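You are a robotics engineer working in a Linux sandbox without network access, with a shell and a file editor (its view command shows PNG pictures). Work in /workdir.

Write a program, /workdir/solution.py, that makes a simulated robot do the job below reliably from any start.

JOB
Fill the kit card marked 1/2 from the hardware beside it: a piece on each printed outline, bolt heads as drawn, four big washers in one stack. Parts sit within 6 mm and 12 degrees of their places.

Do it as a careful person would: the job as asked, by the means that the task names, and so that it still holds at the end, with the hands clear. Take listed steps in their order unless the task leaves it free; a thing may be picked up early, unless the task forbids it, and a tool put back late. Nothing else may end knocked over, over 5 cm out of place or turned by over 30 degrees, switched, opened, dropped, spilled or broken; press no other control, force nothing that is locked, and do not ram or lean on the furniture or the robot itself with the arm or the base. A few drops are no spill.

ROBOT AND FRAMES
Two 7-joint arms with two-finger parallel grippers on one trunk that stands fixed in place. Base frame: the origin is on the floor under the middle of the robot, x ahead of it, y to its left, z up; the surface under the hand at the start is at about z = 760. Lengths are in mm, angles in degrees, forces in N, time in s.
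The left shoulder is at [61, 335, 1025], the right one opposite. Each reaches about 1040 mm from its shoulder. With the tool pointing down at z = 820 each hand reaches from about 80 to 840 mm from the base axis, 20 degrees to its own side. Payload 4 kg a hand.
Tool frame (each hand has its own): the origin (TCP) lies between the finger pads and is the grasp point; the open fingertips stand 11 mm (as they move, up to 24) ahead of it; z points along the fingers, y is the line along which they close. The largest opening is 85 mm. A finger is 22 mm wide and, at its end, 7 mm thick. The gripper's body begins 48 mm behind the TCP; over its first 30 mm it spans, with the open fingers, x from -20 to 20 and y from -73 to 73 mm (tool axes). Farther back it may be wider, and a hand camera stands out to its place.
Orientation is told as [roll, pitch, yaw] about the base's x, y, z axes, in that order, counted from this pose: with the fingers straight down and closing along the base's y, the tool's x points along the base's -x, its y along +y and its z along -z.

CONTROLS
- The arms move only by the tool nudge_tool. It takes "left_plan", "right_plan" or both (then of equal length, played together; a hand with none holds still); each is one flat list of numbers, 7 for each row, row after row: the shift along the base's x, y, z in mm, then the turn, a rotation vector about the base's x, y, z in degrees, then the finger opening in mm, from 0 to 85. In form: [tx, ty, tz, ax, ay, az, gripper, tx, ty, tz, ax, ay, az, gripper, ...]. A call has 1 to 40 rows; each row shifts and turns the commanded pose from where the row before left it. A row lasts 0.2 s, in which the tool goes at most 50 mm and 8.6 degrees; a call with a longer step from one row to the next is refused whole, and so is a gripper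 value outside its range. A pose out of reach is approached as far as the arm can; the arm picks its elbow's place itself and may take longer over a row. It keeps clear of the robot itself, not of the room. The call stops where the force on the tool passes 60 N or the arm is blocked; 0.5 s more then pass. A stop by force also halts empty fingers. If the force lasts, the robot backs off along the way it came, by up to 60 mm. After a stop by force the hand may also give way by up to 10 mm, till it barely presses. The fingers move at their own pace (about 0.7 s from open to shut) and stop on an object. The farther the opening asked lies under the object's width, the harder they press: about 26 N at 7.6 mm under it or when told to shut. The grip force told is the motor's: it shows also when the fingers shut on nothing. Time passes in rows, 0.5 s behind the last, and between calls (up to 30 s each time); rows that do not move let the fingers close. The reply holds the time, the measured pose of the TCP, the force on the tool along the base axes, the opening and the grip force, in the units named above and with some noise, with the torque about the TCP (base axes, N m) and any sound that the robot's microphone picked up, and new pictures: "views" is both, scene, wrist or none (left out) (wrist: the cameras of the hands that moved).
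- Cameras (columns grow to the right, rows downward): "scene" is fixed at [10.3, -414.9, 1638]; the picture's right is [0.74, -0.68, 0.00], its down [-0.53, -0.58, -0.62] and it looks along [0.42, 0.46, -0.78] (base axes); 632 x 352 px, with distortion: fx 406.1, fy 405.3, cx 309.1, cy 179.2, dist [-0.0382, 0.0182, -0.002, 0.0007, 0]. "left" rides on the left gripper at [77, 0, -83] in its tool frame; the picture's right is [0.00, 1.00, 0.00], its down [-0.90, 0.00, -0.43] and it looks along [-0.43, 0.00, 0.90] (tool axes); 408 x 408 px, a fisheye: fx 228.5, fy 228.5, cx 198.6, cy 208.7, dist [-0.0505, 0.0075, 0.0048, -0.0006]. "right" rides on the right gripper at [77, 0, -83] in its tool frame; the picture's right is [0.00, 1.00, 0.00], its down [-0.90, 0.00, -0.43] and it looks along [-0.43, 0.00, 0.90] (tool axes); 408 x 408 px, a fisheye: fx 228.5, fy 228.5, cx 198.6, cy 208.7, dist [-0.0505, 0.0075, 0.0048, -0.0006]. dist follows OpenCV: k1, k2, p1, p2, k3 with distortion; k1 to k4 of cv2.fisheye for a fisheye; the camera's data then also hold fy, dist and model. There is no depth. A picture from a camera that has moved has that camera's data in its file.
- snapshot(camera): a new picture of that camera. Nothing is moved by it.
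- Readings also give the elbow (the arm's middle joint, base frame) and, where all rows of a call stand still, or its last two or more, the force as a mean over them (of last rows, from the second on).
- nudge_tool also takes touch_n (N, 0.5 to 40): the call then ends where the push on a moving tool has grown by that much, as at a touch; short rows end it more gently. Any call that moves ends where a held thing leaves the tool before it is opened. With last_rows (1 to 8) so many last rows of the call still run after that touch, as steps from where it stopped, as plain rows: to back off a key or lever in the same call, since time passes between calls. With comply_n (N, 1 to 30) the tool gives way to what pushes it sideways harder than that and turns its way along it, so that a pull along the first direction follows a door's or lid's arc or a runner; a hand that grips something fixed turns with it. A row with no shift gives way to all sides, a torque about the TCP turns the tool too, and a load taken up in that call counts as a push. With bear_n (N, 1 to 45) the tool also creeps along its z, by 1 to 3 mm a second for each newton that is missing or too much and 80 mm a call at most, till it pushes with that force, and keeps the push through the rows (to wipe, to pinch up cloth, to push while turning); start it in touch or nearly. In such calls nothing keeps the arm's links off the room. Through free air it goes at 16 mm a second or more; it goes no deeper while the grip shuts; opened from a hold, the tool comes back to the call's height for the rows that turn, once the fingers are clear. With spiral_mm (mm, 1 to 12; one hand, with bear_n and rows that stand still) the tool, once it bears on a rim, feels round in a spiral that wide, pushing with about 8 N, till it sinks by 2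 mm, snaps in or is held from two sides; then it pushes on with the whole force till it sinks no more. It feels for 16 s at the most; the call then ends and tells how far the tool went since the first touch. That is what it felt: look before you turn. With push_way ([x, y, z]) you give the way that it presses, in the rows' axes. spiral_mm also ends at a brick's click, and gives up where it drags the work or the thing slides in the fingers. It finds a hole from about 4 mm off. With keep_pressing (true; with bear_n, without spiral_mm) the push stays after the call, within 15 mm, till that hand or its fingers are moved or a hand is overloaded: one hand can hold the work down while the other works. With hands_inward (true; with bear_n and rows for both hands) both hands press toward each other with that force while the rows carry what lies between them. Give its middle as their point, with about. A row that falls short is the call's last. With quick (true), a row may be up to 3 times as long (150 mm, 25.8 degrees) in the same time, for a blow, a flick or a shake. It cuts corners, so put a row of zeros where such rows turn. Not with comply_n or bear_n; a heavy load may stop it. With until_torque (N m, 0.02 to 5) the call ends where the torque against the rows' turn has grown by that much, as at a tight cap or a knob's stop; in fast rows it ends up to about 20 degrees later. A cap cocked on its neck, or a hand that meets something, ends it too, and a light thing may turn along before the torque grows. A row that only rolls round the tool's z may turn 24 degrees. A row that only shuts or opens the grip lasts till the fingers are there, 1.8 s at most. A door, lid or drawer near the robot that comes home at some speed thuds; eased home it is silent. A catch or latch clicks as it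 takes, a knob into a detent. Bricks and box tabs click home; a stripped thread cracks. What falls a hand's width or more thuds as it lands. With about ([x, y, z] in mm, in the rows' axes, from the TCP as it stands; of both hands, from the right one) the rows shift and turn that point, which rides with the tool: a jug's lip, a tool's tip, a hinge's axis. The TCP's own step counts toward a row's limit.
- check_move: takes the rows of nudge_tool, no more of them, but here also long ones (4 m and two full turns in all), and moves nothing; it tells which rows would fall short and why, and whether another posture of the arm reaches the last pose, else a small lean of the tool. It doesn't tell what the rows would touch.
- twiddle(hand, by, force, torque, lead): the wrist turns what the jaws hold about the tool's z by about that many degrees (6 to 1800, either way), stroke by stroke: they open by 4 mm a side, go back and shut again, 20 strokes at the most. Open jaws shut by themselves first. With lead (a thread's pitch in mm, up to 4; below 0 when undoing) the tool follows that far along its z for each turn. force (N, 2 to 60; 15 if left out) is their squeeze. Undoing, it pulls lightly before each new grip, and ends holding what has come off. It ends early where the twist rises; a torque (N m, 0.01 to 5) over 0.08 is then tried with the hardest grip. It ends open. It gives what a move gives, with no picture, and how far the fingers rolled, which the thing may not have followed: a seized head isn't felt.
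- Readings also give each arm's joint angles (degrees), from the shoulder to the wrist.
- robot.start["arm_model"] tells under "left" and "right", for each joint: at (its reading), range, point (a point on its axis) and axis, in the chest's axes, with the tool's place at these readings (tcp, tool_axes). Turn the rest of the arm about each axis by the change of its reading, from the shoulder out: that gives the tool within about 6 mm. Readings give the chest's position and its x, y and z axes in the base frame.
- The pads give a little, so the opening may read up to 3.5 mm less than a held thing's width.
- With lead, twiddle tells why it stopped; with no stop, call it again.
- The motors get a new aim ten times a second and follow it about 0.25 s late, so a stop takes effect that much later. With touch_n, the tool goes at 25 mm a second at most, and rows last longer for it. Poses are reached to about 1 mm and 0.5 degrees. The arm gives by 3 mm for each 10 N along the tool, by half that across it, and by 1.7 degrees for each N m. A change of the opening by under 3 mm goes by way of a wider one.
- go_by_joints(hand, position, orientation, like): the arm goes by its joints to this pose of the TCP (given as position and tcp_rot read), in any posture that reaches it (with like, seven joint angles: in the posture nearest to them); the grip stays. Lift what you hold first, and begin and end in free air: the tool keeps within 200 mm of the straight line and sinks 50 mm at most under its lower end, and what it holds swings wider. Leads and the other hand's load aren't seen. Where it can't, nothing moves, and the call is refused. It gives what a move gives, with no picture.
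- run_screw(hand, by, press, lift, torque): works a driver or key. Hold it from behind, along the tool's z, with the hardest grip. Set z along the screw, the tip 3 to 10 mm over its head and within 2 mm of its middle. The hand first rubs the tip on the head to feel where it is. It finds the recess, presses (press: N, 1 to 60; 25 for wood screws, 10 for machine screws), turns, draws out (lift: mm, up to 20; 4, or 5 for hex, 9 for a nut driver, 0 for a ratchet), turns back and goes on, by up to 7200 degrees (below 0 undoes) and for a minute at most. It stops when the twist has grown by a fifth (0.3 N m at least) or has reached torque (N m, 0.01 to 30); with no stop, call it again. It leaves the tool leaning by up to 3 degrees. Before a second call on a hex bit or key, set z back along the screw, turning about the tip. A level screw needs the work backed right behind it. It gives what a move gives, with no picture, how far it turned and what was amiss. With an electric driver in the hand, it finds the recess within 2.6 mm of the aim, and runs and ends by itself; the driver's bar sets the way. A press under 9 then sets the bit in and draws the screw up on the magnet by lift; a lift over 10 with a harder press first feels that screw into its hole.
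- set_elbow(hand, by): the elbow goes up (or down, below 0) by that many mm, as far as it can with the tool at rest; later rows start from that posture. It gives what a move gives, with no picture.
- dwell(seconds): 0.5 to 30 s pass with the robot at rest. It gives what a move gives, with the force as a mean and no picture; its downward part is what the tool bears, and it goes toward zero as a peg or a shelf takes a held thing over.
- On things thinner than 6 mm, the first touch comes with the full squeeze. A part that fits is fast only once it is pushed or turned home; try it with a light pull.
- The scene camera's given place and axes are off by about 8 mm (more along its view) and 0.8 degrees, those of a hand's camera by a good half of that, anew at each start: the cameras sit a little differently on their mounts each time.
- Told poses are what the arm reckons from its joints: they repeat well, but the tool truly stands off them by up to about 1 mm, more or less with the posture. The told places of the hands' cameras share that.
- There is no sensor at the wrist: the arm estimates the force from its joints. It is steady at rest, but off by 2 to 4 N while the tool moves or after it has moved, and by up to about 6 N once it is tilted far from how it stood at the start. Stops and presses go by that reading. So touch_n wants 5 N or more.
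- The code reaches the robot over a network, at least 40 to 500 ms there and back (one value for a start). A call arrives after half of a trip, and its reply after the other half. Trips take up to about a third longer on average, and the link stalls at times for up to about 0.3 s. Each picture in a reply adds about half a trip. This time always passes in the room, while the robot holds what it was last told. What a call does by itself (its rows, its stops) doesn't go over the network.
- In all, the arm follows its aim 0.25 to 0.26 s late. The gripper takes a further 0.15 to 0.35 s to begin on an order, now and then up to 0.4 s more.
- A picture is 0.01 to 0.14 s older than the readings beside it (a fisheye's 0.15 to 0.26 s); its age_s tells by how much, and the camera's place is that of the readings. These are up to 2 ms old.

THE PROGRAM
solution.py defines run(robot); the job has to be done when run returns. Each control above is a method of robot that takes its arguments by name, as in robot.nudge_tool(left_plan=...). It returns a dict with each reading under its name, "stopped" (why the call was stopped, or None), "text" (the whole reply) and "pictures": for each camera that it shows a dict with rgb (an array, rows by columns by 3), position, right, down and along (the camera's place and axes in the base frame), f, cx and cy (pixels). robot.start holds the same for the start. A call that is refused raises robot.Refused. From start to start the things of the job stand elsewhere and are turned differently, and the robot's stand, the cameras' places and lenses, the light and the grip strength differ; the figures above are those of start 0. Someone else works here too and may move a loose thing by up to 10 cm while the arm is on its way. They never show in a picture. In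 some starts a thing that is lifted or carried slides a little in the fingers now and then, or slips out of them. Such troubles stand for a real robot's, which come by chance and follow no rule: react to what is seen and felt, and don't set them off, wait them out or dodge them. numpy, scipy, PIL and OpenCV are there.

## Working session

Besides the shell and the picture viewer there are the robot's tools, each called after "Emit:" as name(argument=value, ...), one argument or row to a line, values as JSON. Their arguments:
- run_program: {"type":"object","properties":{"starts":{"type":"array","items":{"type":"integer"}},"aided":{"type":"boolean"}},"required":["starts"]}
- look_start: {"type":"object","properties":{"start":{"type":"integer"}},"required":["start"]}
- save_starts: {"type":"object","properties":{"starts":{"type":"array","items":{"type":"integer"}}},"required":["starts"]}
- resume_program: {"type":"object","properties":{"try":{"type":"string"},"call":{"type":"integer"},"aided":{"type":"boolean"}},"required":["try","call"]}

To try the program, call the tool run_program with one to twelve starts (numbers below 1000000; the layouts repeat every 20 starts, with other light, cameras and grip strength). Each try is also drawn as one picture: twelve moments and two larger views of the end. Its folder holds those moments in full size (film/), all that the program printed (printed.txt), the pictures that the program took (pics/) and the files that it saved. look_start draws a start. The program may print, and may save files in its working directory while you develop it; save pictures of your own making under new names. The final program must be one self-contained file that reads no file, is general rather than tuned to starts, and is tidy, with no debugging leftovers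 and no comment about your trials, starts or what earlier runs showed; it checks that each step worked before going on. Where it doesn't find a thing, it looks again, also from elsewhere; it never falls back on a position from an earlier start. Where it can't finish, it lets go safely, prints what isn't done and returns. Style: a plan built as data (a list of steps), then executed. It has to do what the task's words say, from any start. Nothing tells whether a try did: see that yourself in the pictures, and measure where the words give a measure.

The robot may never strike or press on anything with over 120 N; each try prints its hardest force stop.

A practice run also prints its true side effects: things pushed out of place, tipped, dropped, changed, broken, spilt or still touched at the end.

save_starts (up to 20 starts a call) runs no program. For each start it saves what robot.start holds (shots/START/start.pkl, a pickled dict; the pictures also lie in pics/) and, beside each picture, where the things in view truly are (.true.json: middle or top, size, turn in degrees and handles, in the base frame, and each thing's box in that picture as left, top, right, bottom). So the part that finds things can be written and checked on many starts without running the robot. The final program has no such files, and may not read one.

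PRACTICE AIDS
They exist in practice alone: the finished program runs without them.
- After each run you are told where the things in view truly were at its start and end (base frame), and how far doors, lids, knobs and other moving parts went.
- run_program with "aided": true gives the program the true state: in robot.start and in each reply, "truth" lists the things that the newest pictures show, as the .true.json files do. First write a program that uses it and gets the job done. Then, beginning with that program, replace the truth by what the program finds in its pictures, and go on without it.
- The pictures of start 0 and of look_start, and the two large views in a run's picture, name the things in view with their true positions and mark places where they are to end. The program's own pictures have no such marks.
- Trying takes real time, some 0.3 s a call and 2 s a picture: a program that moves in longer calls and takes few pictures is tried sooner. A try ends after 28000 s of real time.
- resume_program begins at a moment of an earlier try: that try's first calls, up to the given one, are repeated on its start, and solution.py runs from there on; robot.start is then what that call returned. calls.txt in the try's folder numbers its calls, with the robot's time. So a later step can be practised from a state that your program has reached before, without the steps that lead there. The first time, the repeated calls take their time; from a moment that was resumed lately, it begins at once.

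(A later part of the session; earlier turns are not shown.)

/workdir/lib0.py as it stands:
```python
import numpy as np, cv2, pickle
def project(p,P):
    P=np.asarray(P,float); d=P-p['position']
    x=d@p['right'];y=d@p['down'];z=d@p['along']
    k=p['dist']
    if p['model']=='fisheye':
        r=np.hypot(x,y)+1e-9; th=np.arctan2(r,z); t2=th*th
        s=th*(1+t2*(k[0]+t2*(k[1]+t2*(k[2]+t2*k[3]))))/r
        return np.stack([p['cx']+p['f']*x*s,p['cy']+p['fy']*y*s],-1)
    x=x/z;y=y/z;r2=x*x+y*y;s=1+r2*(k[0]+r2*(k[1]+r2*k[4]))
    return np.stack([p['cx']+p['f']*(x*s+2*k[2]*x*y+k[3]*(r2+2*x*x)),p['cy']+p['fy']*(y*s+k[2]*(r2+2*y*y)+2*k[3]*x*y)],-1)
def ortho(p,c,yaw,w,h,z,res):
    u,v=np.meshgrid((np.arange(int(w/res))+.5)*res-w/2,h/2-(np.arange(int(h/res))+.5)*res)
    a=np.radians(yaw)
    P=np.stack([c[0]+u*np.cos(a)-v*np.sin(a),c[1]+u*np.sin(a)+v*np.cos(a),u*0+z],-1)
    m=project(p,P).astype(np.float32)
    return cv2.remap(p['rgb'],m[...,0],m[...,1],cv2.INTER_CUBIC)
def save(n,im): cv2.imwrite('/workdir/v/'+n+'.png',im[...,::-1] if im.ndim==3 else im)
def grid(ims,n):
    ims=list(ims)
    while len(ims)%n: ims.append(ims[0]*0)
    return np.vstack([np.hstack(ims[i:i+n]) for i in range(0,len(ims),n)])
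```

Emit:
resume_program(
  try="runs/005_start0",
  call=78,
  aided=true,
)

```text
start 0: the program ran to its end; ended at 290 s after 68 calls; force stops 0; side effects: kc b35 is still touched; picture: runs/008_start0/film.png
truly, at the start (base frame, mm): pivot hardware card middle [514.0, -2.0, 761.0], turned -86.0 degrees; thick pivot bolt middle [485.0, 175.0, 770.0], turned 3.0 degrees; thick pivot bolt middle [480.0, 235.0, 770.0], turned -2.0 degrees; handle bolt middle [477.0, 371.0, 768.0], turned -24.0 degrees; stubby bolt middle [403.0, -187.0, 768.0], turned -11.0 degrees; stubby bolt middle [451.0, -230.0, 768.0], turned 8.0 degrees; stubby bolt middle [408.0, -305.0, 768.0], turned 4.0 degrees; stubby bolt middle [470.0, -171.0, 768.0], turned 28.0 degrees; big lock nut middle [532.0, -242.0, 768.0], turned 164.0 degrees; big lock nut middle [495.0, -390.0, 768.0], turned 37.0 degrees; big washer middle [603.0, -187.0, 781.0], turned -91.0 degrees; big washer middle [603.0, -237.0, 781.0], turned -91.0 degrees; big washer middle [602.0, -287.0, 781.0], turned -91.0 degrees; big washer middle [602.0, -337.0, 781.0], turned -91.0 degrees; washer strip middle [602.0, -262.0, 770.0], turned -91.0 degrees; battery fan vanes middle [789.0, 292.0, 1025.0], turned to 0.0 degrees (shut 0.0, open 180.0)
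truly, at the end (base frame, mm): pivot hardware card middle [514.0, -2.0, 761.0], turned -86.0 degrees; thick pivot bolt middle [576.0, 26.0, 773.0], turned -86.0 degrees; thick pivot bolt middle [541.0, 23.0, 773.0], turned -86.0 degrees; handle bolt middle [503.0, 48.0, 770.0], turned -86.0 degrees; stubby bolt middle [456.0, 59.0, 770.0], turned 4.0 degrees; stubby bolt middle [411.0, -342.0, 772.0], turned -17.0 degrees; stubby bolt middle [404.0, -370.0, 768.0], turned -16.0 degrees; stubby bolt middle [454.0, 87.0, 770.0], turned 4.0 degrees; big lock nut middle [532.0, -242.0, 768.0], turned 164.0 degrees; big lock nut middle [495.0, -390.0, 768.0], turned 37.0 degrees; big washer middle [603.0, -187.0, 781.0], turned -91.0 degrees; big washer middle [603.0, -237.0, 781.0], turned -91.0 degrees; big washer middle [602.0, -287.0, 781.0], turned -91.0 degrees; washer strip middle [602.0, -262.0, 770.0], turned -91.0 degrees; thin long bolt middle [758.0, -533.0, 772.0], turned 129.0 degrees; thin long bolt middle [757.0, -551.0, 779.0], turned 144.0 degrees
truly, parts that move: battery fan vanes turns from 0 (shut) to 180 (open) degrees: 0 at the start, 0 to 0 on the way, 0 at the end
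    1.7 19.6 0.0 -6.0 |     2.7 19.6 0.1 -6.0 | M19 2.7 19.6 reach 22.7 -1.0
    1.6 18.9 0.1 -5.0 |     2.5 18.9 0.1 -5.0 | M19x2 2.5 18.9 reach 21.7 0.0
    1.5 12.0 6.9 0.0 | S9.5 1.5 12.0 reach 16.8 0.0
    1.5 12.0 2.8 -7.0 | S10.5 1.5 12.0 reach 24.0 -1.0
    1.5 12.0 1.1 -7.0 | S11.3 1.5 12.0 reach 23.7 -2.0
    1.5 12.0 4.2 0.0 |     3.1 15.6 0.1 -7.0 | S10|S15.5 3.1 15.6 reach 23.9 -2.0
    1.7 12.0 2.4 -6.0 |     3.1 15.6 0.1 -6.0 | S11|S15.5 3.1 15.6 reach 23.3 -1.0
    1.5 12.0 1.3 -7.0 |     2.9 17.9 0.1 -7.0 | S11|S18 2.9 17.9 reach 23.8 -1.0
    4.6 16.8 0.2 -6.0 | ramp 4.6 16.8 reach 23.5 -1.0
    4.5 16.8 0.0 -7.0 | rampS 4.5 16.8 reach 24.3 -2.0
twiddle 5.1 18.9 reach 19.8 -4.0
twiddle 4.8 18.9 reach 23.0 -5.0
```

```bash
cd /workdir; python3 -c "
from lib0 import *
rows=[]
for s,k,n in [(0,'hover','nut'),(1,'hover','nut'),(4,'hover','nut'),(4,'check','nut'),(0,'check','washer'),(4,'check','stubby')]:
    L=pickle.load(open(f'runs/005_start{s}/log.pkl','rb'))
    r=[r for t,r in L if t.startswith(k) and n in t][-1]
    p=r['pictures']['right']; t=min([t for t in r['truth'] if n in t['name']],key=lambda t:np.linalg.norm(np.subtract(t['centre'],r['right_position'])))
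    c=project(p,t['centre']).astype(int); im=p['rgb'][c[1]-38:c[1]+38,c[0]-38:c[0]+38]
    l=np.log(im+10.)
    ch=[im]+[np.repeat(np.clip(128+x,0,255).astype(np.uint8)[...,None],3,2) for x in ((l[...,0]-l[...,1])*400,(l[...,0]-l[...,2])*150)]
    rows.append(np.vstack([cv2.resize(x,None,fx=4,fy=4,interpolation=cv2.INTER_CUBIC) for x in ch]))
save('a',np.hstack(rows))
"
```

```text
(no output)
```

View /workdir/v/a.png

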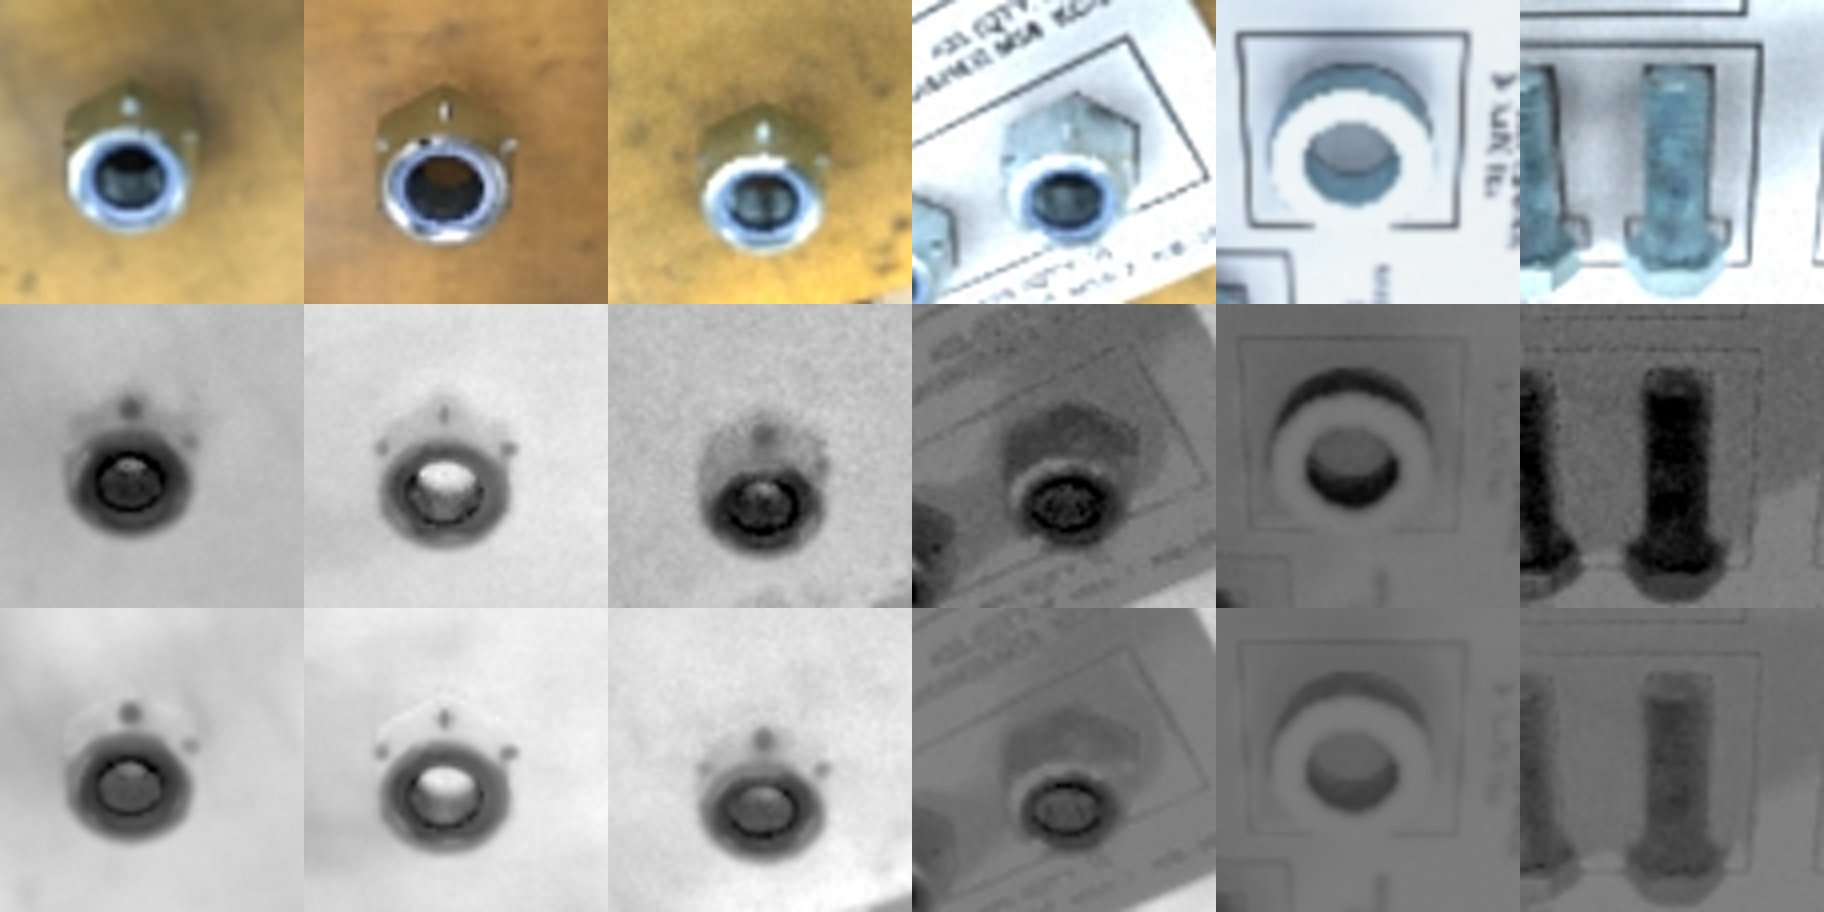

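```bash
mkdir -p /workdir/src; cd /workdir/src; cat > a_head.py <<'E'
"""Fill kit card 1/2 with the bolts, nuts and washers that lie beside it.

The hand cameras are calibrated on the card's print, and parts are found by fitting their
outlines to the pictures. The job is a list of steps (make_plan) that Job.execute carries out.
Lengths are in mm, angles in degrees, places in the base frame.
"""
import itertools
from collections import namedtuple
from dataclasses import dataclass, replace

import cv2
import numpy as np
from scipy.optimize import least_squares
from scipy.spatial.transform import Rotation

# ---------------------------------------------------------------- the kit

BENCH_Z = 760.0
CARD_Z = BENCH_Z + 3.0
RIDGE_Z = BENCH_Z + 20.0  # top of the strip that carries the washers
CARD_HALF = np.array([119.0, 100.0])

# The boxes printed on card 1/2, in the card's own axes: left, bottom, right, top.
CARD_BOXES = [(-107.8, 11.1, 59.2, 80.1), (-107.8, -22.8, 5.4, 6.2), (-107.8, -79.6, 8.4, -28.7),
              (22.3, -79.6, 105.1, -44.6), (66.1, -22.8, 107.1, 18.2)]

# drums: the convex pieces along a part's axis, each as (sides, corner radius, from, to).
# rings: further circles seen from above, as (radius, height). A bolt's axis runs from head to tip.
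# rest, droop: height of the middle and slope of the axis of a part that lies on a flat surface.
# width, hold: size between the fingers, and where along a bolt they take it.
# period: the turn after which the part looks the same; 0 for a round one.
Kind = namedtuple("Kind", "name drums rings rest droop width hold period")
THICK = Kind("thick bolt", [(6, 13.9, -75, -65), (20, 8, -65, 75)], [], 10.1, 1.7, 16, -6, 360)
HANDLE = Kind("handle bolt", [(6, 10.4, -48.8, -41.3), (20, 6, -41.3, 48.8)], [], 7.6, 2, 12, -4.5, 360)
STUBBY = Kind("stubby bolt", [(6, 10.4, -21.3, -13.8), (20, 6, -13.8, 21.3)], [], 7.6, 5.7, 12, 2, 360)
NUT = Kind("lock nut", [(6, 13.9, -7.5, 4), (24, 11.4, 4, 7.5)], [(7.2, 7.5), (11.4, 7.5)], 8, 0, 24, 0, 60)
WASHER = Kind("washer", [(32, 15.2, -1.5, 1.5)], [(8.5, 1.5), (15.2, 1.5)], 1.5, 0, 30, 0, 0)
KINDS = [THICK, HANDLE, STUBBY, NUT, WASHER]

# A printed outline: place and turn in the card's axes, and the layer in a stack.
Slot = namedtuple("Slot", "name kind u v turn layer")
SLOTS = ([Slot(f"thick bolt {i + 1}", THICK, -24, v, 0, 0) for i, v in enumerate((63, 29))]
         + [Slot("handle bolt", HANDLE, -51, -8, 0, 0)]
         + [Slot(f"stubby bolt {i + 1}", STUBBY, -93 + 29 * i, -54, 90, 0) for i in range(4)]
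         + [Slot(f"lock nut {i + 1}", NUT, u, -62, 0, 0) for i, u in enumerate((43, 85))]
         + [Slot(f"washer {i + 1}", WASHER, 87, -2, 0, i) for i in range(4)])


# ---------------------------------------------------------------- geometry

def wrap(angle, period=360.0):
    return (angle + period / 2) % period - period / 2


def heading(angle):
    return np.array([np.cos(np.radians(angle)), np.sin(np.radians(angle))])


def bearing(vector):
    return np.degrees(np.arctan2(vector[1], vector[0]))


def distance(a, b):
    """Distance seen from above."""
    return float(np.hypot(a[0] - b[0], a[1] - b[1]))


def rotation(pose):
    """A pose is [x, y, z, roll, pitch, yaw]; several may be given as rows."""
    return Rotation.from_euler("xyz", np.asarray(pose, float)[..., 3:], degrees=True)


def to_base(pose, points):
    pose = np.asarray(pose, float)
    return points @ np.swapaxes(rotation(pose).as_matrix(), -1, -2) + pose[..., None, :3]


def to_local(pose, points):
    return (points - pose[:3]) @ rotation(pose).as_matrix()


def box_corners(low, high):
    return np.array(list(itertools.product(*zip(low, high))), float)


def climb(score, pose, reach, step, rounds=3):
    """The best pose on a grid round the given one, refined on finer grids, and its score."""
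    pose, reach, step = (np.array(a, float) for a in (pose, reach, step))
    for _ in range(rounds + 1):
        counts = np.round(reach / step).astype(int)
        axes = [np.arange(-n, n + 1) * s for n, s in zip(counts, step)]
        poses = pose + np.stack(np.meshgrid(*axes), -1).reshape(-1, 6)
        scores = np.concatenate([score(poses[i:i + 1000]) for i in range(0, len(poses), 1000)])
        pose = poses[scores.argmax()]
        step = step / 2
        reach = np.where(counts > 0, step * (2 if np.count_nonzero(counts) < 4 else 1), 0)
    return pose, float(scores.max())


def fingertip(opening):
    """How far the fingertips stand ahead of the TCP; they swing on an arc."""
    return min(24.0, np.sqrt(57.5 ** 2 - max(0.0, opening / 2 - 5.5) ** 2) - 33.0)


def hand_boxes(opening):
    """The fingers and their links as boxes round the TCP, in the axes of an upright hand at yaw 0."""
    half, tip = opening / 2, -fingertip(opening)
    left = [((-11, half, tip), (11, half + 7.5, tip + 38)),
            ((-14, half, tip + 32), (14, half + 27, tip + 55)),
            ((-20, 0.5 * half, tip + 55), (20, 0.6 * half + 44, tip + 72)),
            ((-20, 0, tip + 72), (20, 0.25 * half + 62, 100))]
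    right = [((low[0], -high[1], low[2]), (high[0], -low[1], high[2])) for low, high in left]
    return np.array(left + right, float)


E
cat > b_view.py <<'E'
# ---------------------------------------------------------------- pictures

def lookup(image, pixels):
    """Bilinear samples at pixels (..., 2); zero outside the image."""
    grid = pixels.reshape(-1, pixels.shape[-2], 2).astype(np.float32)
    values = cv2.remap(image, grid, None, cv2.INTER_LINEAR)
    return values.reshape(pixels.shape[:-1] + image.shape[2:])


def disc(size):
    return cv2.getStructuringElement(cv2.MORPH_ELLIPSE, (size, size))


def blur(image, sigma):
    return cv2.GaussianBlur(image, (0, 0), sigma)


def fill_hull(image, pixels, value):
    hull = cv2.convexHull(np.round(pixels * 16).astype(np.int32))
    cv2.fillConvexPoly(image, hull, value, shift=4)


def level_grid(centre, half, cell, z):
    """Points of a level square; columns run along x and rows along y."""
    steps = np.arange(-half, half + cell / 2, cell)
    x, y = np.meshgrid(centre[0] + steps, centre[1] + steps)
    return np.stack([x, y, np.full_like(x, z)], -1)


class View:
    """One picture of a hand camera, with its geometry and the maps that the searches use."""

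    def __init__(self, reply, side, mount):
        self.picture = reply["pictures"][side]
        self.focal = np.array([self.picture["f"], self.picture["fy"]])
        self.centre = np.array([self.picture["cx"], self.picture["cy"]])
        self.set_mount(mount)
        self.colour = np.log(np.asarray(self.picture["rgb"], np.float32) + 10)
        self.light = self.colour.mean(2)
        self.redness = self.colour[..., 0] - self.colour[..., 1]  # zinc has less than wood or card
        unprinted = cv2.morphologyEx(self.light, cv2.MORPH_CLOSE, disc(5))
        self.clear = self._clear_pixels(reply, side)
        self.ink = blur(np.minimum(unprinted - self.light, 0.4), 1.0) * self.clear
        slopes = [cv2.Sobel(image, cv2.CV_32F, *order) / 8
                  for image in (blur(self.redness, 0.8), blur(unprinted, 0.6)) for order in ((1, 0), (0, 1))]
        self.slopes = np.dstack(slopes) * self.clear[..., None]

    def set_mount(self, mount):
        """Correct the told camera pose by a shift and a rotation vector in the camera's axes."""
        told = np.stack([self.picture[key] for key in ("right", "down", "along")], 1)
        self.position = np.asarray(self.picture["position"]) + told @ mount[:3]
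        self.axes = told @ Rotation.from_rotvec(mount[3:], degrees=True).as_matrix()

    def _clear_pixels(self, reply, side):
        """1 where neither the hand nor the rim of the lens hides the bench."""
        rows, columns = np.indices(self.light.shape)
        radius = np.hypot(columns - self.centre[0], rows - self.centre[1]) / self.focal[0]
        hidden = ((radius > 0.85) & (self.light < np.log(18))).astype(np.uint8)
        hand = np.r_[reply[side + "_position"], reply[side + "_tcp_rot"]]
        for low, high in hand_boxes(reply[side + "_gripper_width"]):
            fill_hull(hidden, self.project(to_base(hand, box_corners(low, high))), 1)
        hidden[[0, -1]] = hidden[:, [0, -1]] = 1
        return 1 - cv2.dilate(hidden, disc(9)).astype(np.float32)

    def _stretch(self, angle):
        return np.polyval([*self.picture["dist"][::-1], 1.0], angle * angle)

    def project(self, points):
        rays = (points - self.position) @ self.axes
        across = np.hypot(rays[..., 0], rays[..., 1]) + 1e-9
        angle = np.minimum(np.arctan2(across, rays[..., 2]), 1.6)
        return self.centre + self.focal * rays[..., :2] * (angle * self._stretch(angle) / across)[..., None]

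    def on_level(self, pixels, z):
        """Where the rays through the pixels meet the height z."""
        offsets = (pixels - self.centre) / self.focal
        angle = radius = np.linalg.norm(offsets, axis=-1, keepdims=True) + 1e-9
        for _ in range(8):
            angle = radius / self._stretch(angle)
        rays = np.concatenate([offsets / radius * np.sin(angle), np.cos(angle)], -1) @ self.axes.T
        return self.position + rays * (z - self.position[2]) / rays[..., 2:]

    def slide(self, point, z):
        """The point at height z that looks the same from this camera."""
        ray = point - self.position
        return self.position + ray * (z - self.position[2]) / ray[2]

    def sees(self, points):
        return lookup(self.clear, self.project(points)) > 0.99


E
cat > c_card.py <<'E'
# ---------------------------------------------------------------- the card

def box_line_points():
    """Points along the printed boxes, and the direction across the line at each."""
    points, normals = [], []
    for left, bottom, right, top in CARD_BOXES:
        for u in np.arange(left + 4, right - 3, 5):
            points += [(u, bottom, 0), (u, top, 0)]
            normals += [(0, 1, 0)] * 2
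        for v in np.arange(bottom + 4, top - 3, 4):
            points += [(left, v, 0), (right, v, 0)]
            normals += [(1, 0, 0)] * 2
    return np.array(points, float), np.array(normals, float)


LINE_POINTS, LINE_NORMALS = box_line_points()


def off_card(card, points):
    """How far points lie outside the card's edge; negative on the card."""
    return (np.abs(to_local(card, points)[..., :2]) - CARD_HALF).max(-1)


def trace_lines(view, card, reach):
    """Which of the box points have a dark line within reach, and that line's pixels."""
    step, flank = 0.2, 9
    across = np.arange(-reach - flank * step, reach + (flank + 0.5) * step, step)
    along = LINE_NORMALS[:, None, None, [1, 0, 2]] * np.linspace(-2, 2, 5)[:, None]
    points = LINE_POINTS[:, None, None] + LINE_NORMALS[:, None, None] * across[:, None, None] + along
    pixels = view.project(to_base(card, points.reshape(len(points), -1, 3)))
    light = lookup(view.light, pixels).reshape(points.shape[:3]).mean(2)
    before, line, after = light[:, :-2 * flank], light[:, flank:-flank], light[:, 2 * flank:]
    best = (before + after - 2 * line).argmax(1)
    rows = np.arange(len(best))
    depth = (np.minimum(before, after) - line)[rows, best]
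    found = ((depth > 0.04) & (np.abs(before - after)[rows, best] < 0.3) & (best > 0)
             & (best < line.shape[1] - 1) & (lookup(view.clear, pixels).min(1) > 0.99))
    return found, pixels.reshape(*points.shape[:3], 2)[rows, best + flank, 2][found]


def line_errors(view, card, found, pixels):
    seen = to_local(card, view.on_level(pixels, card[2]))
    return ((seen - LINE_POINTS[found]) * LINE_NORMALS[found]).sum(1)


def fit_card(view, guess, calibrated=True):
    """The card's pose near a guess, and the share of the printed lines in view that agree with it."""
    def ink(poses):
        return lookup(view.ink, view.project(to_base(poses, LINE_POINTS[::3]))).mean(1)

    card, _ = climb(ink, guess, [7.5, 7.5, 0 if calibrated else 8, 0, 0, 3], [1.5, 1.5, 4, 1, 1, 1], rounds=1)
    free = np.eye(6)[[0, 1, 5] if calibrated else [0, 1, 2, 5]]
    found, pixels = trace_lines(view, card, 2.0)
    if found.sum() < 30:
        return card, 0.0
    fit = least_squares(lambda x: line_errors(view, card + x @ free, found, pixels), np.zeros(len(free)),
                        loss="cauchy", f_scale=0.3)
    card = card + fit.x @ free
    agreeing = LINE_NORMALS[found][np.abs(fit.fun) < 0.7].sum(0)[:2]
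    in_view = LINE_NORMALS[view.sees(to_base(card, LINE_POINTS))].sum(0)[:2]
    return card, float((agreeing / np.maximum(in_view, 35)).min())


def white_rectangles(view, count=3):
    """Poses of the likeliest card-sized white patches, the best first."""
    cell = 4.0
    grid = level_grid(view.position, 560, cell, CARD_Z)
    pixels = view.project(grid)
    clear = lookup(view.clear, pixels)
    colour = lookup(view.colour, pixels)
    warmth = colour[..., 0] - colour[..., 2]
    bright = np.percentile(colour[..., 2][clear > 0.5], 98)
    neutral = np.median(warmth[(clear > 0.5) & (colour[..., 2] > bright - 0.25)])
    white = np.clip((colour[..., 2] - bright + 0.8) / 0.4, 0, 1) * (np.abs(warmth - neutral) < 0.22)
    evidence = ((2 * white - 1) * clear).astype(np.float32)
    patch = level_grid((0, 0), 184, cell, 0.0)
    turns = np.arange(0, 180, 3)
    scores = []
    for turn in turns:
        outside = off_card(np.array([0, 0, 0, 0, 0, turn], float), patch)
        kernel = np.select([outside < -16, outside < 0, outside < 16], [0.3, 1.0, -1.0], 0.0)
        scores.append(cv2.filter2D(evidence, -1, kernel.astype(np.float32), borderType=cv2.BORDER_CONSTANT))
    best, best_turn = np.max(scores, 0), turns[np.argmax(scores, 0)]
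    for _ in range(count):
        peak = np.unravel_index(best.argmax(), best.shape)
        yield np.r_[grid[peak], 0, 0, best_turn[peak]]
        best[np.linalg.norm(grid - grid[peak], axis=-1) < 60] = -np.inf


def find_card(view, last=None, calibrated=True, needed=0.45):
    """The card's pose, or None where no patch in view bears the print of card 1/2."""
    if last is not None:
        card, share = fit_card(view, last, calibrated)
        if share >= needed:
            return card
    for patch in white_rectangles(view):
        fits = [fit_card(view, patch + [0, 0, 0, 0, 0, flip], calibrated) for flip in (0, 180)]
        card, share = max(fits, key=lambda fit: fit[1])
        if share >= needed:
            return card
    return None


def calibrate_mount(views, cards):
    """The camera mount and card pose that make the views agree, and the worst view's error."""
    free = np.eye(6)[[0, 1, 5]]
    first = np.r_[cards[0][:2], CARD_Z, 0, 0, cards[0][5]]
    prior = np.r_[[0.05] * 3, [0.5] * 3]

    def errors(x):
        for view in views:
            view.set_mount(x[:6])
        return [line_errors(view, first + x[6:] @ free, *trace) for view, trace in zip(views, traces)]

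    x = np.zeros(9)
    for loss in ("soft_l1", "cauchy"):
        traces = [trace_lines(view, card, 1.6) for view, card in zip(views, cards)]
        if min(found.sum() for found, _ in traces) < 60:
            return x[:6], first, np.inf
        x = least_squares(lambda x: np.concatenate(errors(x) + [x[:6] * prior]), x, loss=loss, f_scale=0.3).x
        worst = max(np.percentile(np.abs(error), 80) for error in errors(x))
        cards = [first + x[6:] @ free] * len(views)
    return x[:6], cards[0], worst


E
cd ..; cat > dev.py <<'E'
import glob,pickle,time,os
for f in sorted(glob.glob('/workdir/src/[a-y]_*.py')): exec(compile(open(f).read(),f,'exec'))
from lib0 import save,grid as mosaic
np.set_printoptions(suppress=True,precision=1,linewidth=200)
def load(r): return pickle.load(open(f'/workdir/runs/{r}/log.pkl','rb'))
def tcard(T):
    t=[t for t in T if 'pivot hardware card' in t['name']]
    return np.array([*t[0]['centre'][:2],763,0,0,t[0]['yaw']]) if t else None
def cerr(c,t): return None if c is None or t is None else np.array([c[0]-t[0],c[1]-t[1],wrap(c[5]-t[5])])
TN={'thick pivot bolt':THICK,'handle bolt':HANDLE,'stubby bolt':STUBBY,'big lock nut':NUT,'big washer':WASHER}
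E
cat > t_card.py <<'E'
from dev import *
import json
for s in range(20):
    d=pickle.load(open(f'shots/{s}/start.pkl','rb')); T=tcard(sum([json.load(open(f'shots/{s}/pics/000_{c}.true.json'))['things'] for c in ('scene','left','right')],[]))
    o=[]
    for h in('left','right'):
        t=time.time(); v=View(d,h,np.zeros(6)); c=find_card(v,calibrated=False,needed=.2)
        o.append(f"{cerr(next(white_rectangles(v)),T)} {cerr(c,T)} {fit_card(v,T,False)[1]:.2f} {fit_card(v,T+[0,0,0,0,0,180],False)[1]:.2f}")
    print(s,*o,sep=' | ')
M={}
for run in ['005_start0','005_start1','005_start4']:
    L=load(run); T=tcard(L[0][1]['truth'])
    for h in('left','right'):
        V=[View(r,h,np.zeros(6)) for t,r in L if t=='calib' and h in r['pictures']]
        C=[find_card(v,calibrated=False) for v in V]
        m,c,w=calibrate_mount(V,C); M[run,h]=m,c
        print(run,h,m,cerr(c,T),round(w,2))
        F=[fit_card(View(r,h,m),c) for t,r in L if t[:5] in('carry','check','final') and h in r['pictures']]
        print('   ',np.abs([cerr(f[0],c) for f in F]).max(0),sorted(round(f[1],2) for f in F)[:6])
pickle.dump(M,open('mounts.pkl','wb'))
E
time python3 t_card.py
```

```text
0 | [ -2.7  -0.5 179. ] None 0.09 0.00 | [ -1.   -4.4 179. ] None 0.00 0.00
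1 | [-3.2 -4.3  1. ] [-4.2 -3.5  0.7] 0.37 0.07 | [1.  7.9 1. ] None 0.26 0.01
2 | [   0.6   -0.6 -179. ] None 0.36 0.09 | [ 325.5 -987.6  -95. ] None 0.00 0.00
3 | [ -1.6   3.2 179. ] [-2.8  4.1 -0.5] 0.26 0.00 | [  -6.3   -6.7 -178. ] None 0.15 0.12
4 | [  -4.2    1.7 -179. ] None 0.00 0.00 | [  7.1  -2.9 178. ] None 0.00 0.00
5 | [  -3.3   -0.3 -180. ] [-1.9 -1.9 -0.5] 0.26 0.06 | [  -6.1   -4.2 -180. ] None 0.00 0.00
6 | [   2.7   -0.9 -179. ] [ 3.7 -2.2 -0.3] 0.50 0.08 | [   2.4   -0.8 -179. ] None 0.00 0.00
7 | [  -1.    -1.4 -179. ] [ 0.1 -1.6 -0.3] 0.64 0.14 | [   2.8    2.8 -179. ] [ 2.8 -0.4  0. ] 0.22 0.02
8 | [  15.2    3.5 -179. ] None 0.00 0.00 | [  11.1   -5.6 -179. ] None 0.00 0.21
9 | [  -1.3   -3.6 -179. ] [-2.4 -5.7 -0.5] 0.35 0.09 | [  -6.9    2.9 -179. ] None 0.00 0.08
10 | [  -3.5   -2.4 -180. ] None 0.00 0.00 | [  -9.8   -6.1 -180. ] None 0.00 0.00
11 | [  -0.7   -2.1 -180. ] None 0.15 0.00 | [  -5.3   10.4 -180. ] None 0.04 0.06
12 | [   4.7    2.3 -179. ] None 0.16 0.07 | [   6.9   -2.2 -179. ] None 0.00 0.00
13 | [ -0.1  -3.6 179. ] [-0.  -1.1 -0. ] 0.29 0.08 | [  -4.3   -2.1 -178. ] None 0.02 0.00
14 | [ -2.1  -2.1 179. ] None 0.04 0.00 | [  6.3   0.4 179. ] None 0.04 0.08
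15 | [  1.7   3.6 179. ] [ 0.7  1.3 -0. ] 0.19 0.06 | [  -5.3   -7.4 -178. ] [-2.7 -0.5  0.5] 0.18 0.03
16 | [  -5.5    4.1 -180. ] None 0.15 0.00 | [  -6.2   -0.6 -180. ] None 0.00 0.00
17 | [   4.1    0.8 -180. ] [ 8.5 -0.8 -0.2] 0.35 0.06 | [  -2.3    0.6 -180. ] None 0.11 0.00
18 | [  -2.1   -7.  -179. ] None 0.00 0.00 | [   0.6    3.9 -179. ] None 0.06 0.12
19 | [  -2.6    1.2 -177. ] None 0.00 0.00 | [   1.9    6.4 -177. ] None 0.03 0.00
005_start0 left [ 1.6  2.  -7.4 -0.1  0.   0.3] [ 0.3  0.6 -0.4] 0.4
    [0.8 0.5 0.1] [0.69, 0.77, 0.8, 0.87, 0.89, 0.89]
005_start0 right [ 2.8 -1.8 -3.5 -0.3  0.3 -0.5] [-0.2  0.5  0.5] 0.39
    [0.7 0.8 0.5] [0.53, 0.55, 0.56, 0.57, 0.63, 0.69]
005_start1 left [ 0.7  0.3  2.9 -0.4  0.1  0.3] [-0.7 -0.5  0.5] 0.37
    [0.6 0.7 0. ] [0.69, 0.69, 0.75, 0.77, 0.78, 0.83]
005_start1 right [ 3.1 -3.9  5.3 -0.2 -0.3 -0.5] [-0.8 -1.2  0.2] 0.39
    [0.7 0.5 0.5] [0.59, 0.61, 0.62, 0.63, 0.66, 0.67]
005_start4 left [ 5.4  3.2 -8.2 -0.1 -0.3 -0.2] [-0.9  0.5 -0.5] 0.38
    [0.4 0.9 0.1] [0.55, 0.68, 0.7, 0.71, 0.73, 0.83]
005_start4 right [ 1.4 -5.9 -5.8 -0.5 -0.2  0.1] [-0.5 -0.6 -0.7] 0.4
    [1.6 1.4 0.2] [0.41, 0.43, 0.48, 0.59, 0.63, 0.64]
real	0m52.711s
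user	0m52.080s
sys	0m1.301s
```

```bash
cd /workdir/src; cat > d_parts.py <<'E'
# ---------------------------------------------------------------- the parts

@dataclass(eq=False)
class Part:
    kind: Kind
    pose: np.ndarray
    score: float = 0.0


def is_bolt(kind):
    return kind.period == 360


def resting_pose(kind, place, yaw, surface):
    return np.array([place[0], place[1], surface + kind.rest, 0, kind.droop, yaw], float)


def circle(kind, sides, radius, level):
    """Corners of a regular polygon round the part's axis, in the part's axes."""
    a, b = radius * heading(np.arange(sides) * 360 / sides)
    level = np.full(sides, float(level))
    return np.stack([level, a, b] if is_bolt(kind) else [a, b, level], 1)


def drum_corners(kind):
    return [np.vstack([circle(kind, sides, radius, end) for end in ends]) for sides, radius, *ends in kind.drums]


def outline(view, kind, pose):
    """Points on the part's visible edges (in its own axes), their outward directions in the
    picture, and weights that give the edges along and across a bolt an equal say."""
    def pixels(points):
        return view.project(to_base(pose, points))

    sight = Rotation.align_vectors([[0, 0, 1]], [pose[:3] - view.position])[0]

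    def flat(points):
        rays = sight.apply(to_base(pose, points) - view.position)
        return (200 * rays[:, :2] / rays[:, 2:]).astype(np.float32)

    hulls = [corners[cv2.convexHull(flat(corners), returnPoints=False)[:, 0]] for corners in drum_corners(kind)]
    loops = [(hull, 1, [other for other in hulls if other is not hull]) for hull in hulls]
    loops += [(circle(kind, 32, *ring), sign, []) for ring, sign in zip(kind.rings, (-1, 1))]
    points, normals, weights = [], [], []
    for corners, sign, covers in loops:
        sides = np.roll(corners, -1, 0) - corners
        counts = np.ceil(np.linalg.norm(sides, axis=1) / 3.5).astype(int)
        steps = np.repeat(sides / counts[:, None], counts, 0)
        loop = corners[0] + np.cumsum(steps, 0) - steps / 2
        tangents = pixels(loop + steps / 2) - pixels(loop - steps / 2)
        lengths = np.linalg.norm(tangents, axis=1) + 1e-9
        winding = np.sign(cv2.contourArea(flat(corners), oriented=True))
        shown = np.ones(len(loop), bool)
        for cover in map(flat, covers):
            shown &= [cv2.pointPolygonTest(cover, tuple(map(float, p)), False) < 0 for p in flat(loop)]
        points.append(loop[shown])
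        normals.append((sign * winding * tangents[:, ::-1] * [1, -1] / lengths[:, None])[shown])
        weights.append(lengths[shown])
    points, normals, weights = map(np.concatenate, (points, normals, weights))
    if is_bolt(kind):
        (_, _, _, neck), (_, _, _, tip) = kind.drums
        groups = np.digitize(points[:, 0], [neck + 0.1, tip - 0.1])
        weights = weights * (np.array([0.4, 0.4, 0.2]) / np.maximum(np.bincount(groups, weights, 3), 1))[groups]
    return points, normals, weights / weights.sum()


def edge_scorer(views, kind, pose):
    """A function that rates poses near the given one by how well their edges show in the views."""
    outlines = [outline(view, kind, pose) for view in views]

    def score(poses):
        total = 0.0
        for view, (points, normals, weights) in zip(views, outlines):
            slopes = lookup(view.slopes, view.project(to_base(poses, points)))
            tint = (slopes[..., :2] * normals).sum(-1)
            light = (slopes[..., 2:] * normals).sum(-1)
            total = total + (np.arcsinh(tint / 0.012) + 0.5 * np.arcsinh(np.abs(light) / 0.04)) @ weights
        return total / len(views)

    return score


def fit_part(views, guess, reach, rise=0.0):
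    """The part refitted within reach of the guess, and within rise of its height."""
    kind, pose = guess.kind, guess.pose
    length = kind.drums[-1][3] - kind.drums[0][2]
    swing, swing_step = (min(16, 150 * reach / length), 150 / length) if is_bolt(kind) else (0, 1)
    fits = []
    for height in pose[2] + np.arange(-rise, rise + 0.1, 1.5):
        start = np.r_[views[0].slide(pose[:3], height) if len(views) == 1 else (*pose[:2], height), pose[3:]]
        fits.append(climb(edge_scorer(views, kind, start), start, [reach, reach, 0, 0, 0, swing],
                          [1, 1, 1, 1, 1, swing_step], rounds=2))
    pose = max(fits, key=lambda fit: fit[1])[0]
    turns = range(-30, 30, 2) if kind is NUT else [0]
    starts = [pose + [0, 0, 0, 0, 0, turn] for turn in turns]
    fits = [climb(edge_scorer(views, kind, start), start, [0.8, 0.8, 0, 0, 0, swing and swing_step],
                  [0.4, 0.4, 1, 1, 1, swing_step / 2], rounds=2) for start in starts]
    return Part(kind, *max(fits, key=lambda fit: fit[1]))


E
cd ..; cat >> dev.py <<'E'
def tparts(T):
    out=[]
    for t in T:
        if t['name'] in TN:
            k=TN[t['name']]; z=t['centre'][2]
            levels=np.array([760,763,766,769,772,780] if k is WASHER else [760,763])+k.rest
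            zz=levels[np.abs(levels-z).argmin()]
            if abs(zz-z)<1.3 and abs(t['tilt']-k.droop)<2: out.append(Part(k,np.array([*t['centre'][:2],zz,0,k.droop,t['yaw']])))
    return out
def draw(v,parts,c=None,half=45,f=4,cols=((255,0,0),(0,255,0))):
    im=cv2.resize(np.ascontiguousarray(v.picture['rgb']),None,fx=f,fy=f,interpolation=cv2.INTER_CUBIC)
    for i,p in enumerate(parts):
        for q in v.project(to_base(p.pose,outline(v,p.kind,p.pose)[0])): cv2.circle(im,tuple(np.round((q+.5)*f-.5).astype(int).tolist()),1,cols[i%len(cols)],-1)
    if c is None: return im
    c=v.project(c[:3]); return cv2.getRectSubPix(im,(2*half*f,2*half*f),tuple(c*f))
E
cat > t_fit.py <<'E'
from dev import *
M=pickle.load(open('mounts.pkl','rb')); rng=np.random.default_rng(0); ims=[]; S={}
for run in ['005_start0','005_start1','005_start4']:
    for tag,r in load(run):
        if tag[:5] not in('hover','check'): continue
        h=list(r['pictures'])[0]; v=View(r,h,M[run,h][0]); k=TN[tag[6:]]
        P=[p for p in tparts(r['truth']) if p.kind is k and distance(p.pose,r[h+'_position'])<15]
        if not P: continue
        t=max(P,key=lambda p:p.pose[2]); g=Part(k,t.pose+rng.uniform(-1,1,6)*[4,4,0,0,0,3])
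        t0=time.time(); f=fit_part([v],g,7)
        e=f.pose-t.pose; S.setdefault((tag[:5],k.name),[]).append([*(rotation(t.pose).inv().apply(e[:3]))[:2],wrap(e[5],k.period or 1e-9),f.score,time.time()-t0])
        if k in(NUT,) or (run[-1]=='4' and len(S[tag[:5],k.name])%4==1): ims.append(draw(v,[f],t.pose,35))
for k,a in S.items(): a=np.array(a); print(k,len(a),'max',np.abs(a[:,:3]).max(0),'score',np.round([a[:,3].min(),a[:,3].max()],2),'t',a[:,4].mean().round(2),a[:,2] if 'nut' in k[1] else '')
save('a',mosaic(ims[:18],6))
E
python3 t_fit.py
```

```text
('hover', 'thick bolt') 6 max [2.1 1.2 0.6] score [2.1 2.5] t 0.06 
('check', 'thick bolt') 6 max [1.9 1.6 0.9] score [2.  2.5] t 0.06 
('hover', 'handle bolt') 3 max [1.  0.7 0.5] score [2.3 2.4] t 0.04 
('check', 'handle bolt') 3 max [3.4 0.8 0.9] score [2.  2.2] t 0.04 
('hover', 'stubby bolt') 12 max [1.7 0.8 1.9] score [2.1 2.4] t 0.02 
('check', 'stubby bolt') 12 max [1.  1.6 1.9] score [2.1 2.4] t 0.02 
('hover', 'lock nut') 6 max [1.8 1.2 1.6] score [1.8 2.1] t 0.08 [ 1.4  0.4  1.6  1.5  0.6 -1.6]
('check', 'lock nut') 6 max [ 5.8  5.2 14.9] score [1.  1.2] t 0.08 [-11.3 -11.4   0.2   6.4  -2.  -14.9]
('hover', 'washer') 12 max [0.6 1.4 0. ] score [1.9 3.5] t 0.01 
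('check', 'washer') 11 max [6.8 2.5 0. ] score [0.6 1.9] t 0.01 
```

View /workdir/v/a.png

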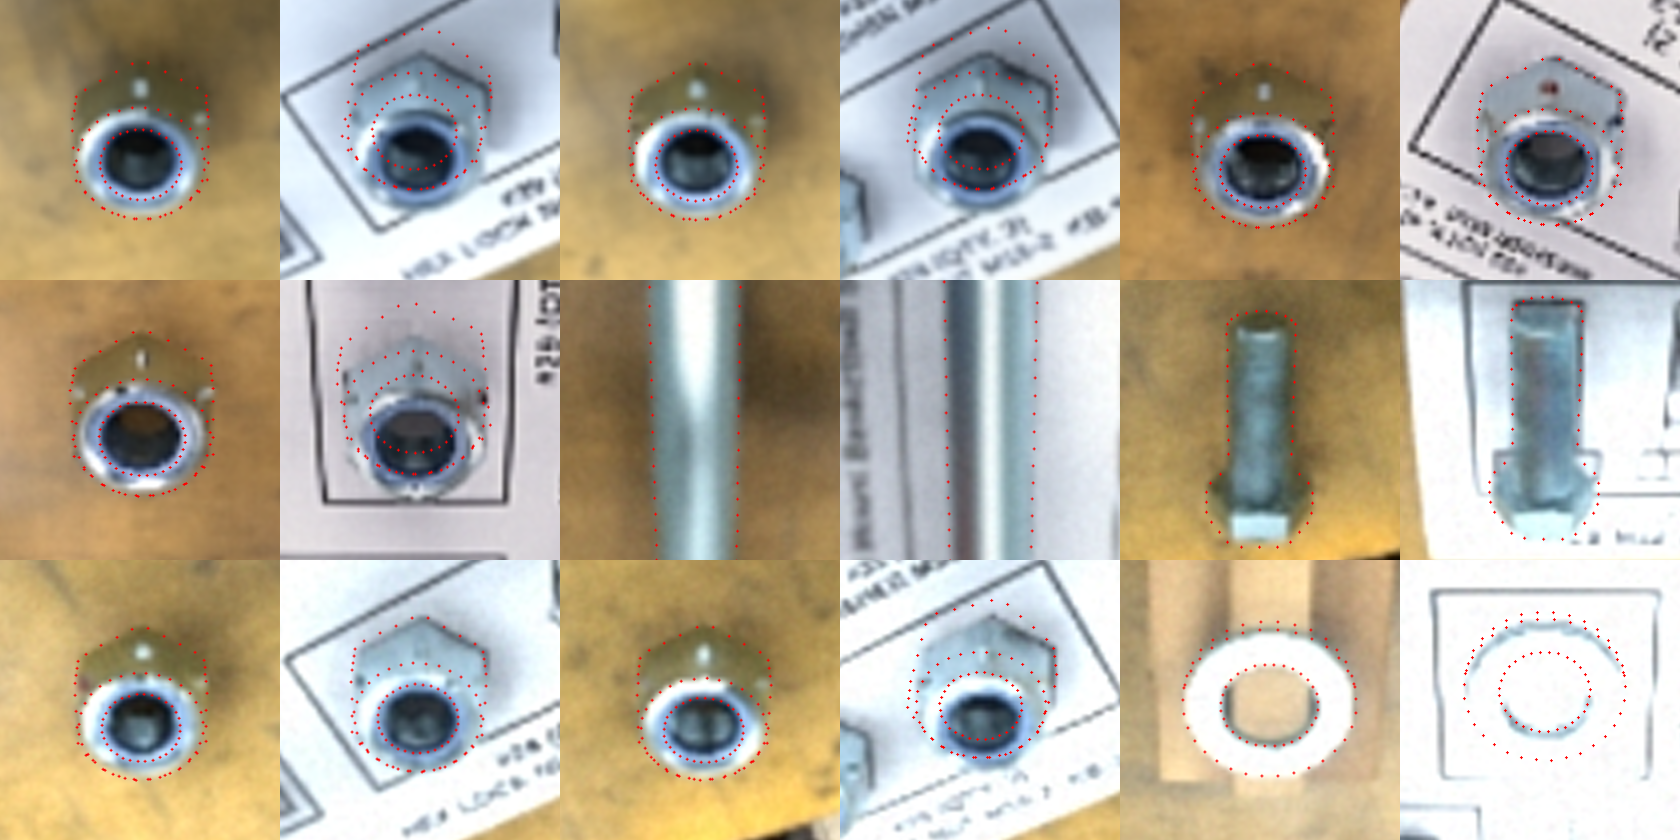

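```bash
cd /workdir; python3 - <<'E'
import re
s=open('src/a_head.py').read()
s=s.replace('''# drums: the convex''','''# What to expect on crossing an edge outward, as weights for: redder, any change of tint,
# any change of light other than by print, lighter, any change of light.
SILHOUETTE = (1.0, 0.0, 0.5, 0.0, 0.0)
FOOT = (1.0, 0.0, 0.2, 0.5, 0.0)
RIM = (0.0, 0.5, 0.0, 0.0, 0.5)
DARK_BORE = (0.0, 0.0, 0.0, 1.5, 0.0)

# drums: the convex''')
s=s.replace("as (radius, height). A bolt's axis runs from head to tip.","as (radius, height, edge). A bolt's axis runs head to tip.")
s=s.replace("[(7.2, 7.5), (11.4, 7.5)], 8,","\n           [(7.0, 7.5, DARK_BORE), (11.4, 7.0, RIM)], 8,").replace("], \n","],\n").replace("[(8.5, 1.5), (15.2, 1.5)]","[(8.5, 1.5, RIM), (15.2, 1.5, RIM)]")
open('src/a_head.py','w').write(s)
s=open('src/b_view.py').read()
s=s.replace('''        slopes = [cv2.Sobel(image, cv2.CV_32F, *order) / 8
                  for image in (blur(self.redness, 0.8), blur(unprinted, 0.6)) for order in ((1, 0), (0, 1))]''','''        slopes = [cv2.Sobel(blur(image, 0.7), cv2.CV_32F, *order) / 8
                  for image in (self.redness, unprinted, self.light) for order in ((1, 0), (0, 1))]''')
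s=s.replace('''    values = cv2.remap(image, grid, None, cv2.INTER_LINEAR)
''','''    values = cv2.remap(image, grid, None, cv2.INTER_LINEAR)
''')
open('src/b_view.py','w').write(s)
s=open('src/d_parts.py').read()
s=s.replace('''    loops = [(hull, 1, [other for other in hulls if other is not hull]) for hull in hulls]
    loops += [(circle(kind, 32, *ring), sign, []) for ring, sign in zip(kind.rings, (-1, 1))]
    points, normals, weights = [], [], []
    for corners, sign, covers in loops:''','''    edge = SILHOUETTE if is_bolt(kind) else FOOT
    loops = [(hull, edge, [other for other in hulls if other is not hull]) for hull in hulls]
    loops += [(circle(kind, 32, radius, level), edge, []) for radius, level, edge in kind.rings]
    points, normals, weights, edges = [], [], [], []
    for corners, edge, covers in loops:''').replace("(sign * winding *","(winding *").replace('''        weights.append(lengths[shown])
''','''        weights.append(lengths[shown])
        edges += [edge] * shown.sum()
''').replace("return points, normals, weights / weights.sum()","return points, normals, np.array(edges) * weights[:, None] / weights.sum()")
a=s.index("            tint = (slopes"); b=s.index("        return total / len")
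s=s[:a]+'''            across = slopes[..., 0::2] * normals[:, :1] + slopes[..., 1::2] * normals[:, 1:]
            tint, unprinted, light = np.moveaxis(np.arcsinh(across / [0.012, 0.04, 0.04]), -1, 0)
            cues = (tint, np.abs(tint), np.abs(unprinted), light, np.abs(light))
            total = total + sum(cue @ weight for cue, weight in zip(cues, weights.T))
'''+s[b:]
open('src/d_parts.py','w').write(s)
E
python3 t_fit.py; cat > t_w.py <<'E'
from dev import *
M=pickle.load(open('mounts.pkl','rb')); ims=[]
for run in ['005_start0','005_start1','005_start4']:
    row=[]
    for tag,r in load(run):
        if not (tag in('check big washer','final') or (tag=='carry big washer' and not row)) or 'right' not in r['pictures']: continue
        v=View(r,'right',M[run,'right'][0]); c=fit_card(v,M[run,'right'][1])[0]; at=to_base(c,np.array([[87,-2,1.5]]))[0]
        P=[p for p in tparts(r['truth']) if p.kind is WASHER and distance(p.pose,at)<15]
        t=max(P,key=lambda p:p.pose[2]) if P else Part(WASHER,np.r_[at,0,0,0])
        f=fit_part([v],t,9); row.append(draw(v,[f],t.pose,38,3)); print(len(P),(f.pose-t.pose)[:2],round(f.score,2),end=' | ')
    print(); ims+=row
save('a',mosaic(ims,8))
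E
python3 t_w.py
```

```text
('hover', 'thick bolt') 6 max [2.2 1.2 0.6] score [2.2 2.5] t 0.05 
('check', 'thick bolt') 6 max [1.9 1.6 0.9] score [2.  2.5] t 0.05 
('hover', 'handle bolt') 3 max [1.  0.7 0.5] score [2.3 2.4] t 0.04 
('check', 'handle bolt') 3 max [3.4 0.8 0.9] score [2.  2.2] t 0.04 
('hover', 'stubby bolt') 12 max [1.7 0.8 1.5] score [2.1 2.4] t 0.02 
('check', 'stubby bolt') 12 max [1.  1.6 1.5] score [2.1 2.4] t 0.02 
('hover', 'lock nut') 6 max [1.5 0.9 5.6] score [2.2 2.3] t 0.08 [-0.6 -1.6  1.6 -2.5 -1.4 -5.6]
('check', 'lock nut') 6 max [0.7 1.6 8.4] score [1.8 2.2] t 0.08 [-3.3 -5.4  0.2  8.4 -2.  -4.9]
('hover', 'washer') 12 max [1.  1.6 0. ] score [1.4 2.4] t 0.01 
('check', 'washer') 11 max [7.  1.1 0. ] score [0.7 1.7] t 0.01 
0 [-0.4 -0.8] 0.87 | 1 [ 0.  -6.8] 0.75 | 2 [-0.1 -2.1] 0.91 | 3 [-0.4 -7.2] 0.98 | 4 [ 2.  -6.2] 1.12 | 4 [3.1 6. ] 1.41 | 4 [5.4 5.7] 0.94 | 4 [0.9 9.1] 1.97 | 
0 [0.2 1.4] 0.88 | 1 [-0.5 -1.3] 1.67 | 2 [ 0.  -0.5] 1.72 | 3 [ 0.4 -1.3] 1.54 | 4 [-0.2 -0.8] 1.53 | 4 [ 1.6 -7.6] 1.7 | 4 [  0.  -10.1] 1.7 | 4 [ 0.2 -1.9] 0.98 | 
0 [-0.3 -1.2] 0.71 | 0 [-0.4 -1.2] 0.46 | 1 [-0.8 -2.2] 0.67 | 2 [ 0.1 -2.9] 0.93 | 3 [-0.9 -3.6] 0.99 | 3 [0.8 4.4] 1.12 | 3 [-1.2 -0.2] 0.89 | 3 [-1.3  7.8] 1.97 | 
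```

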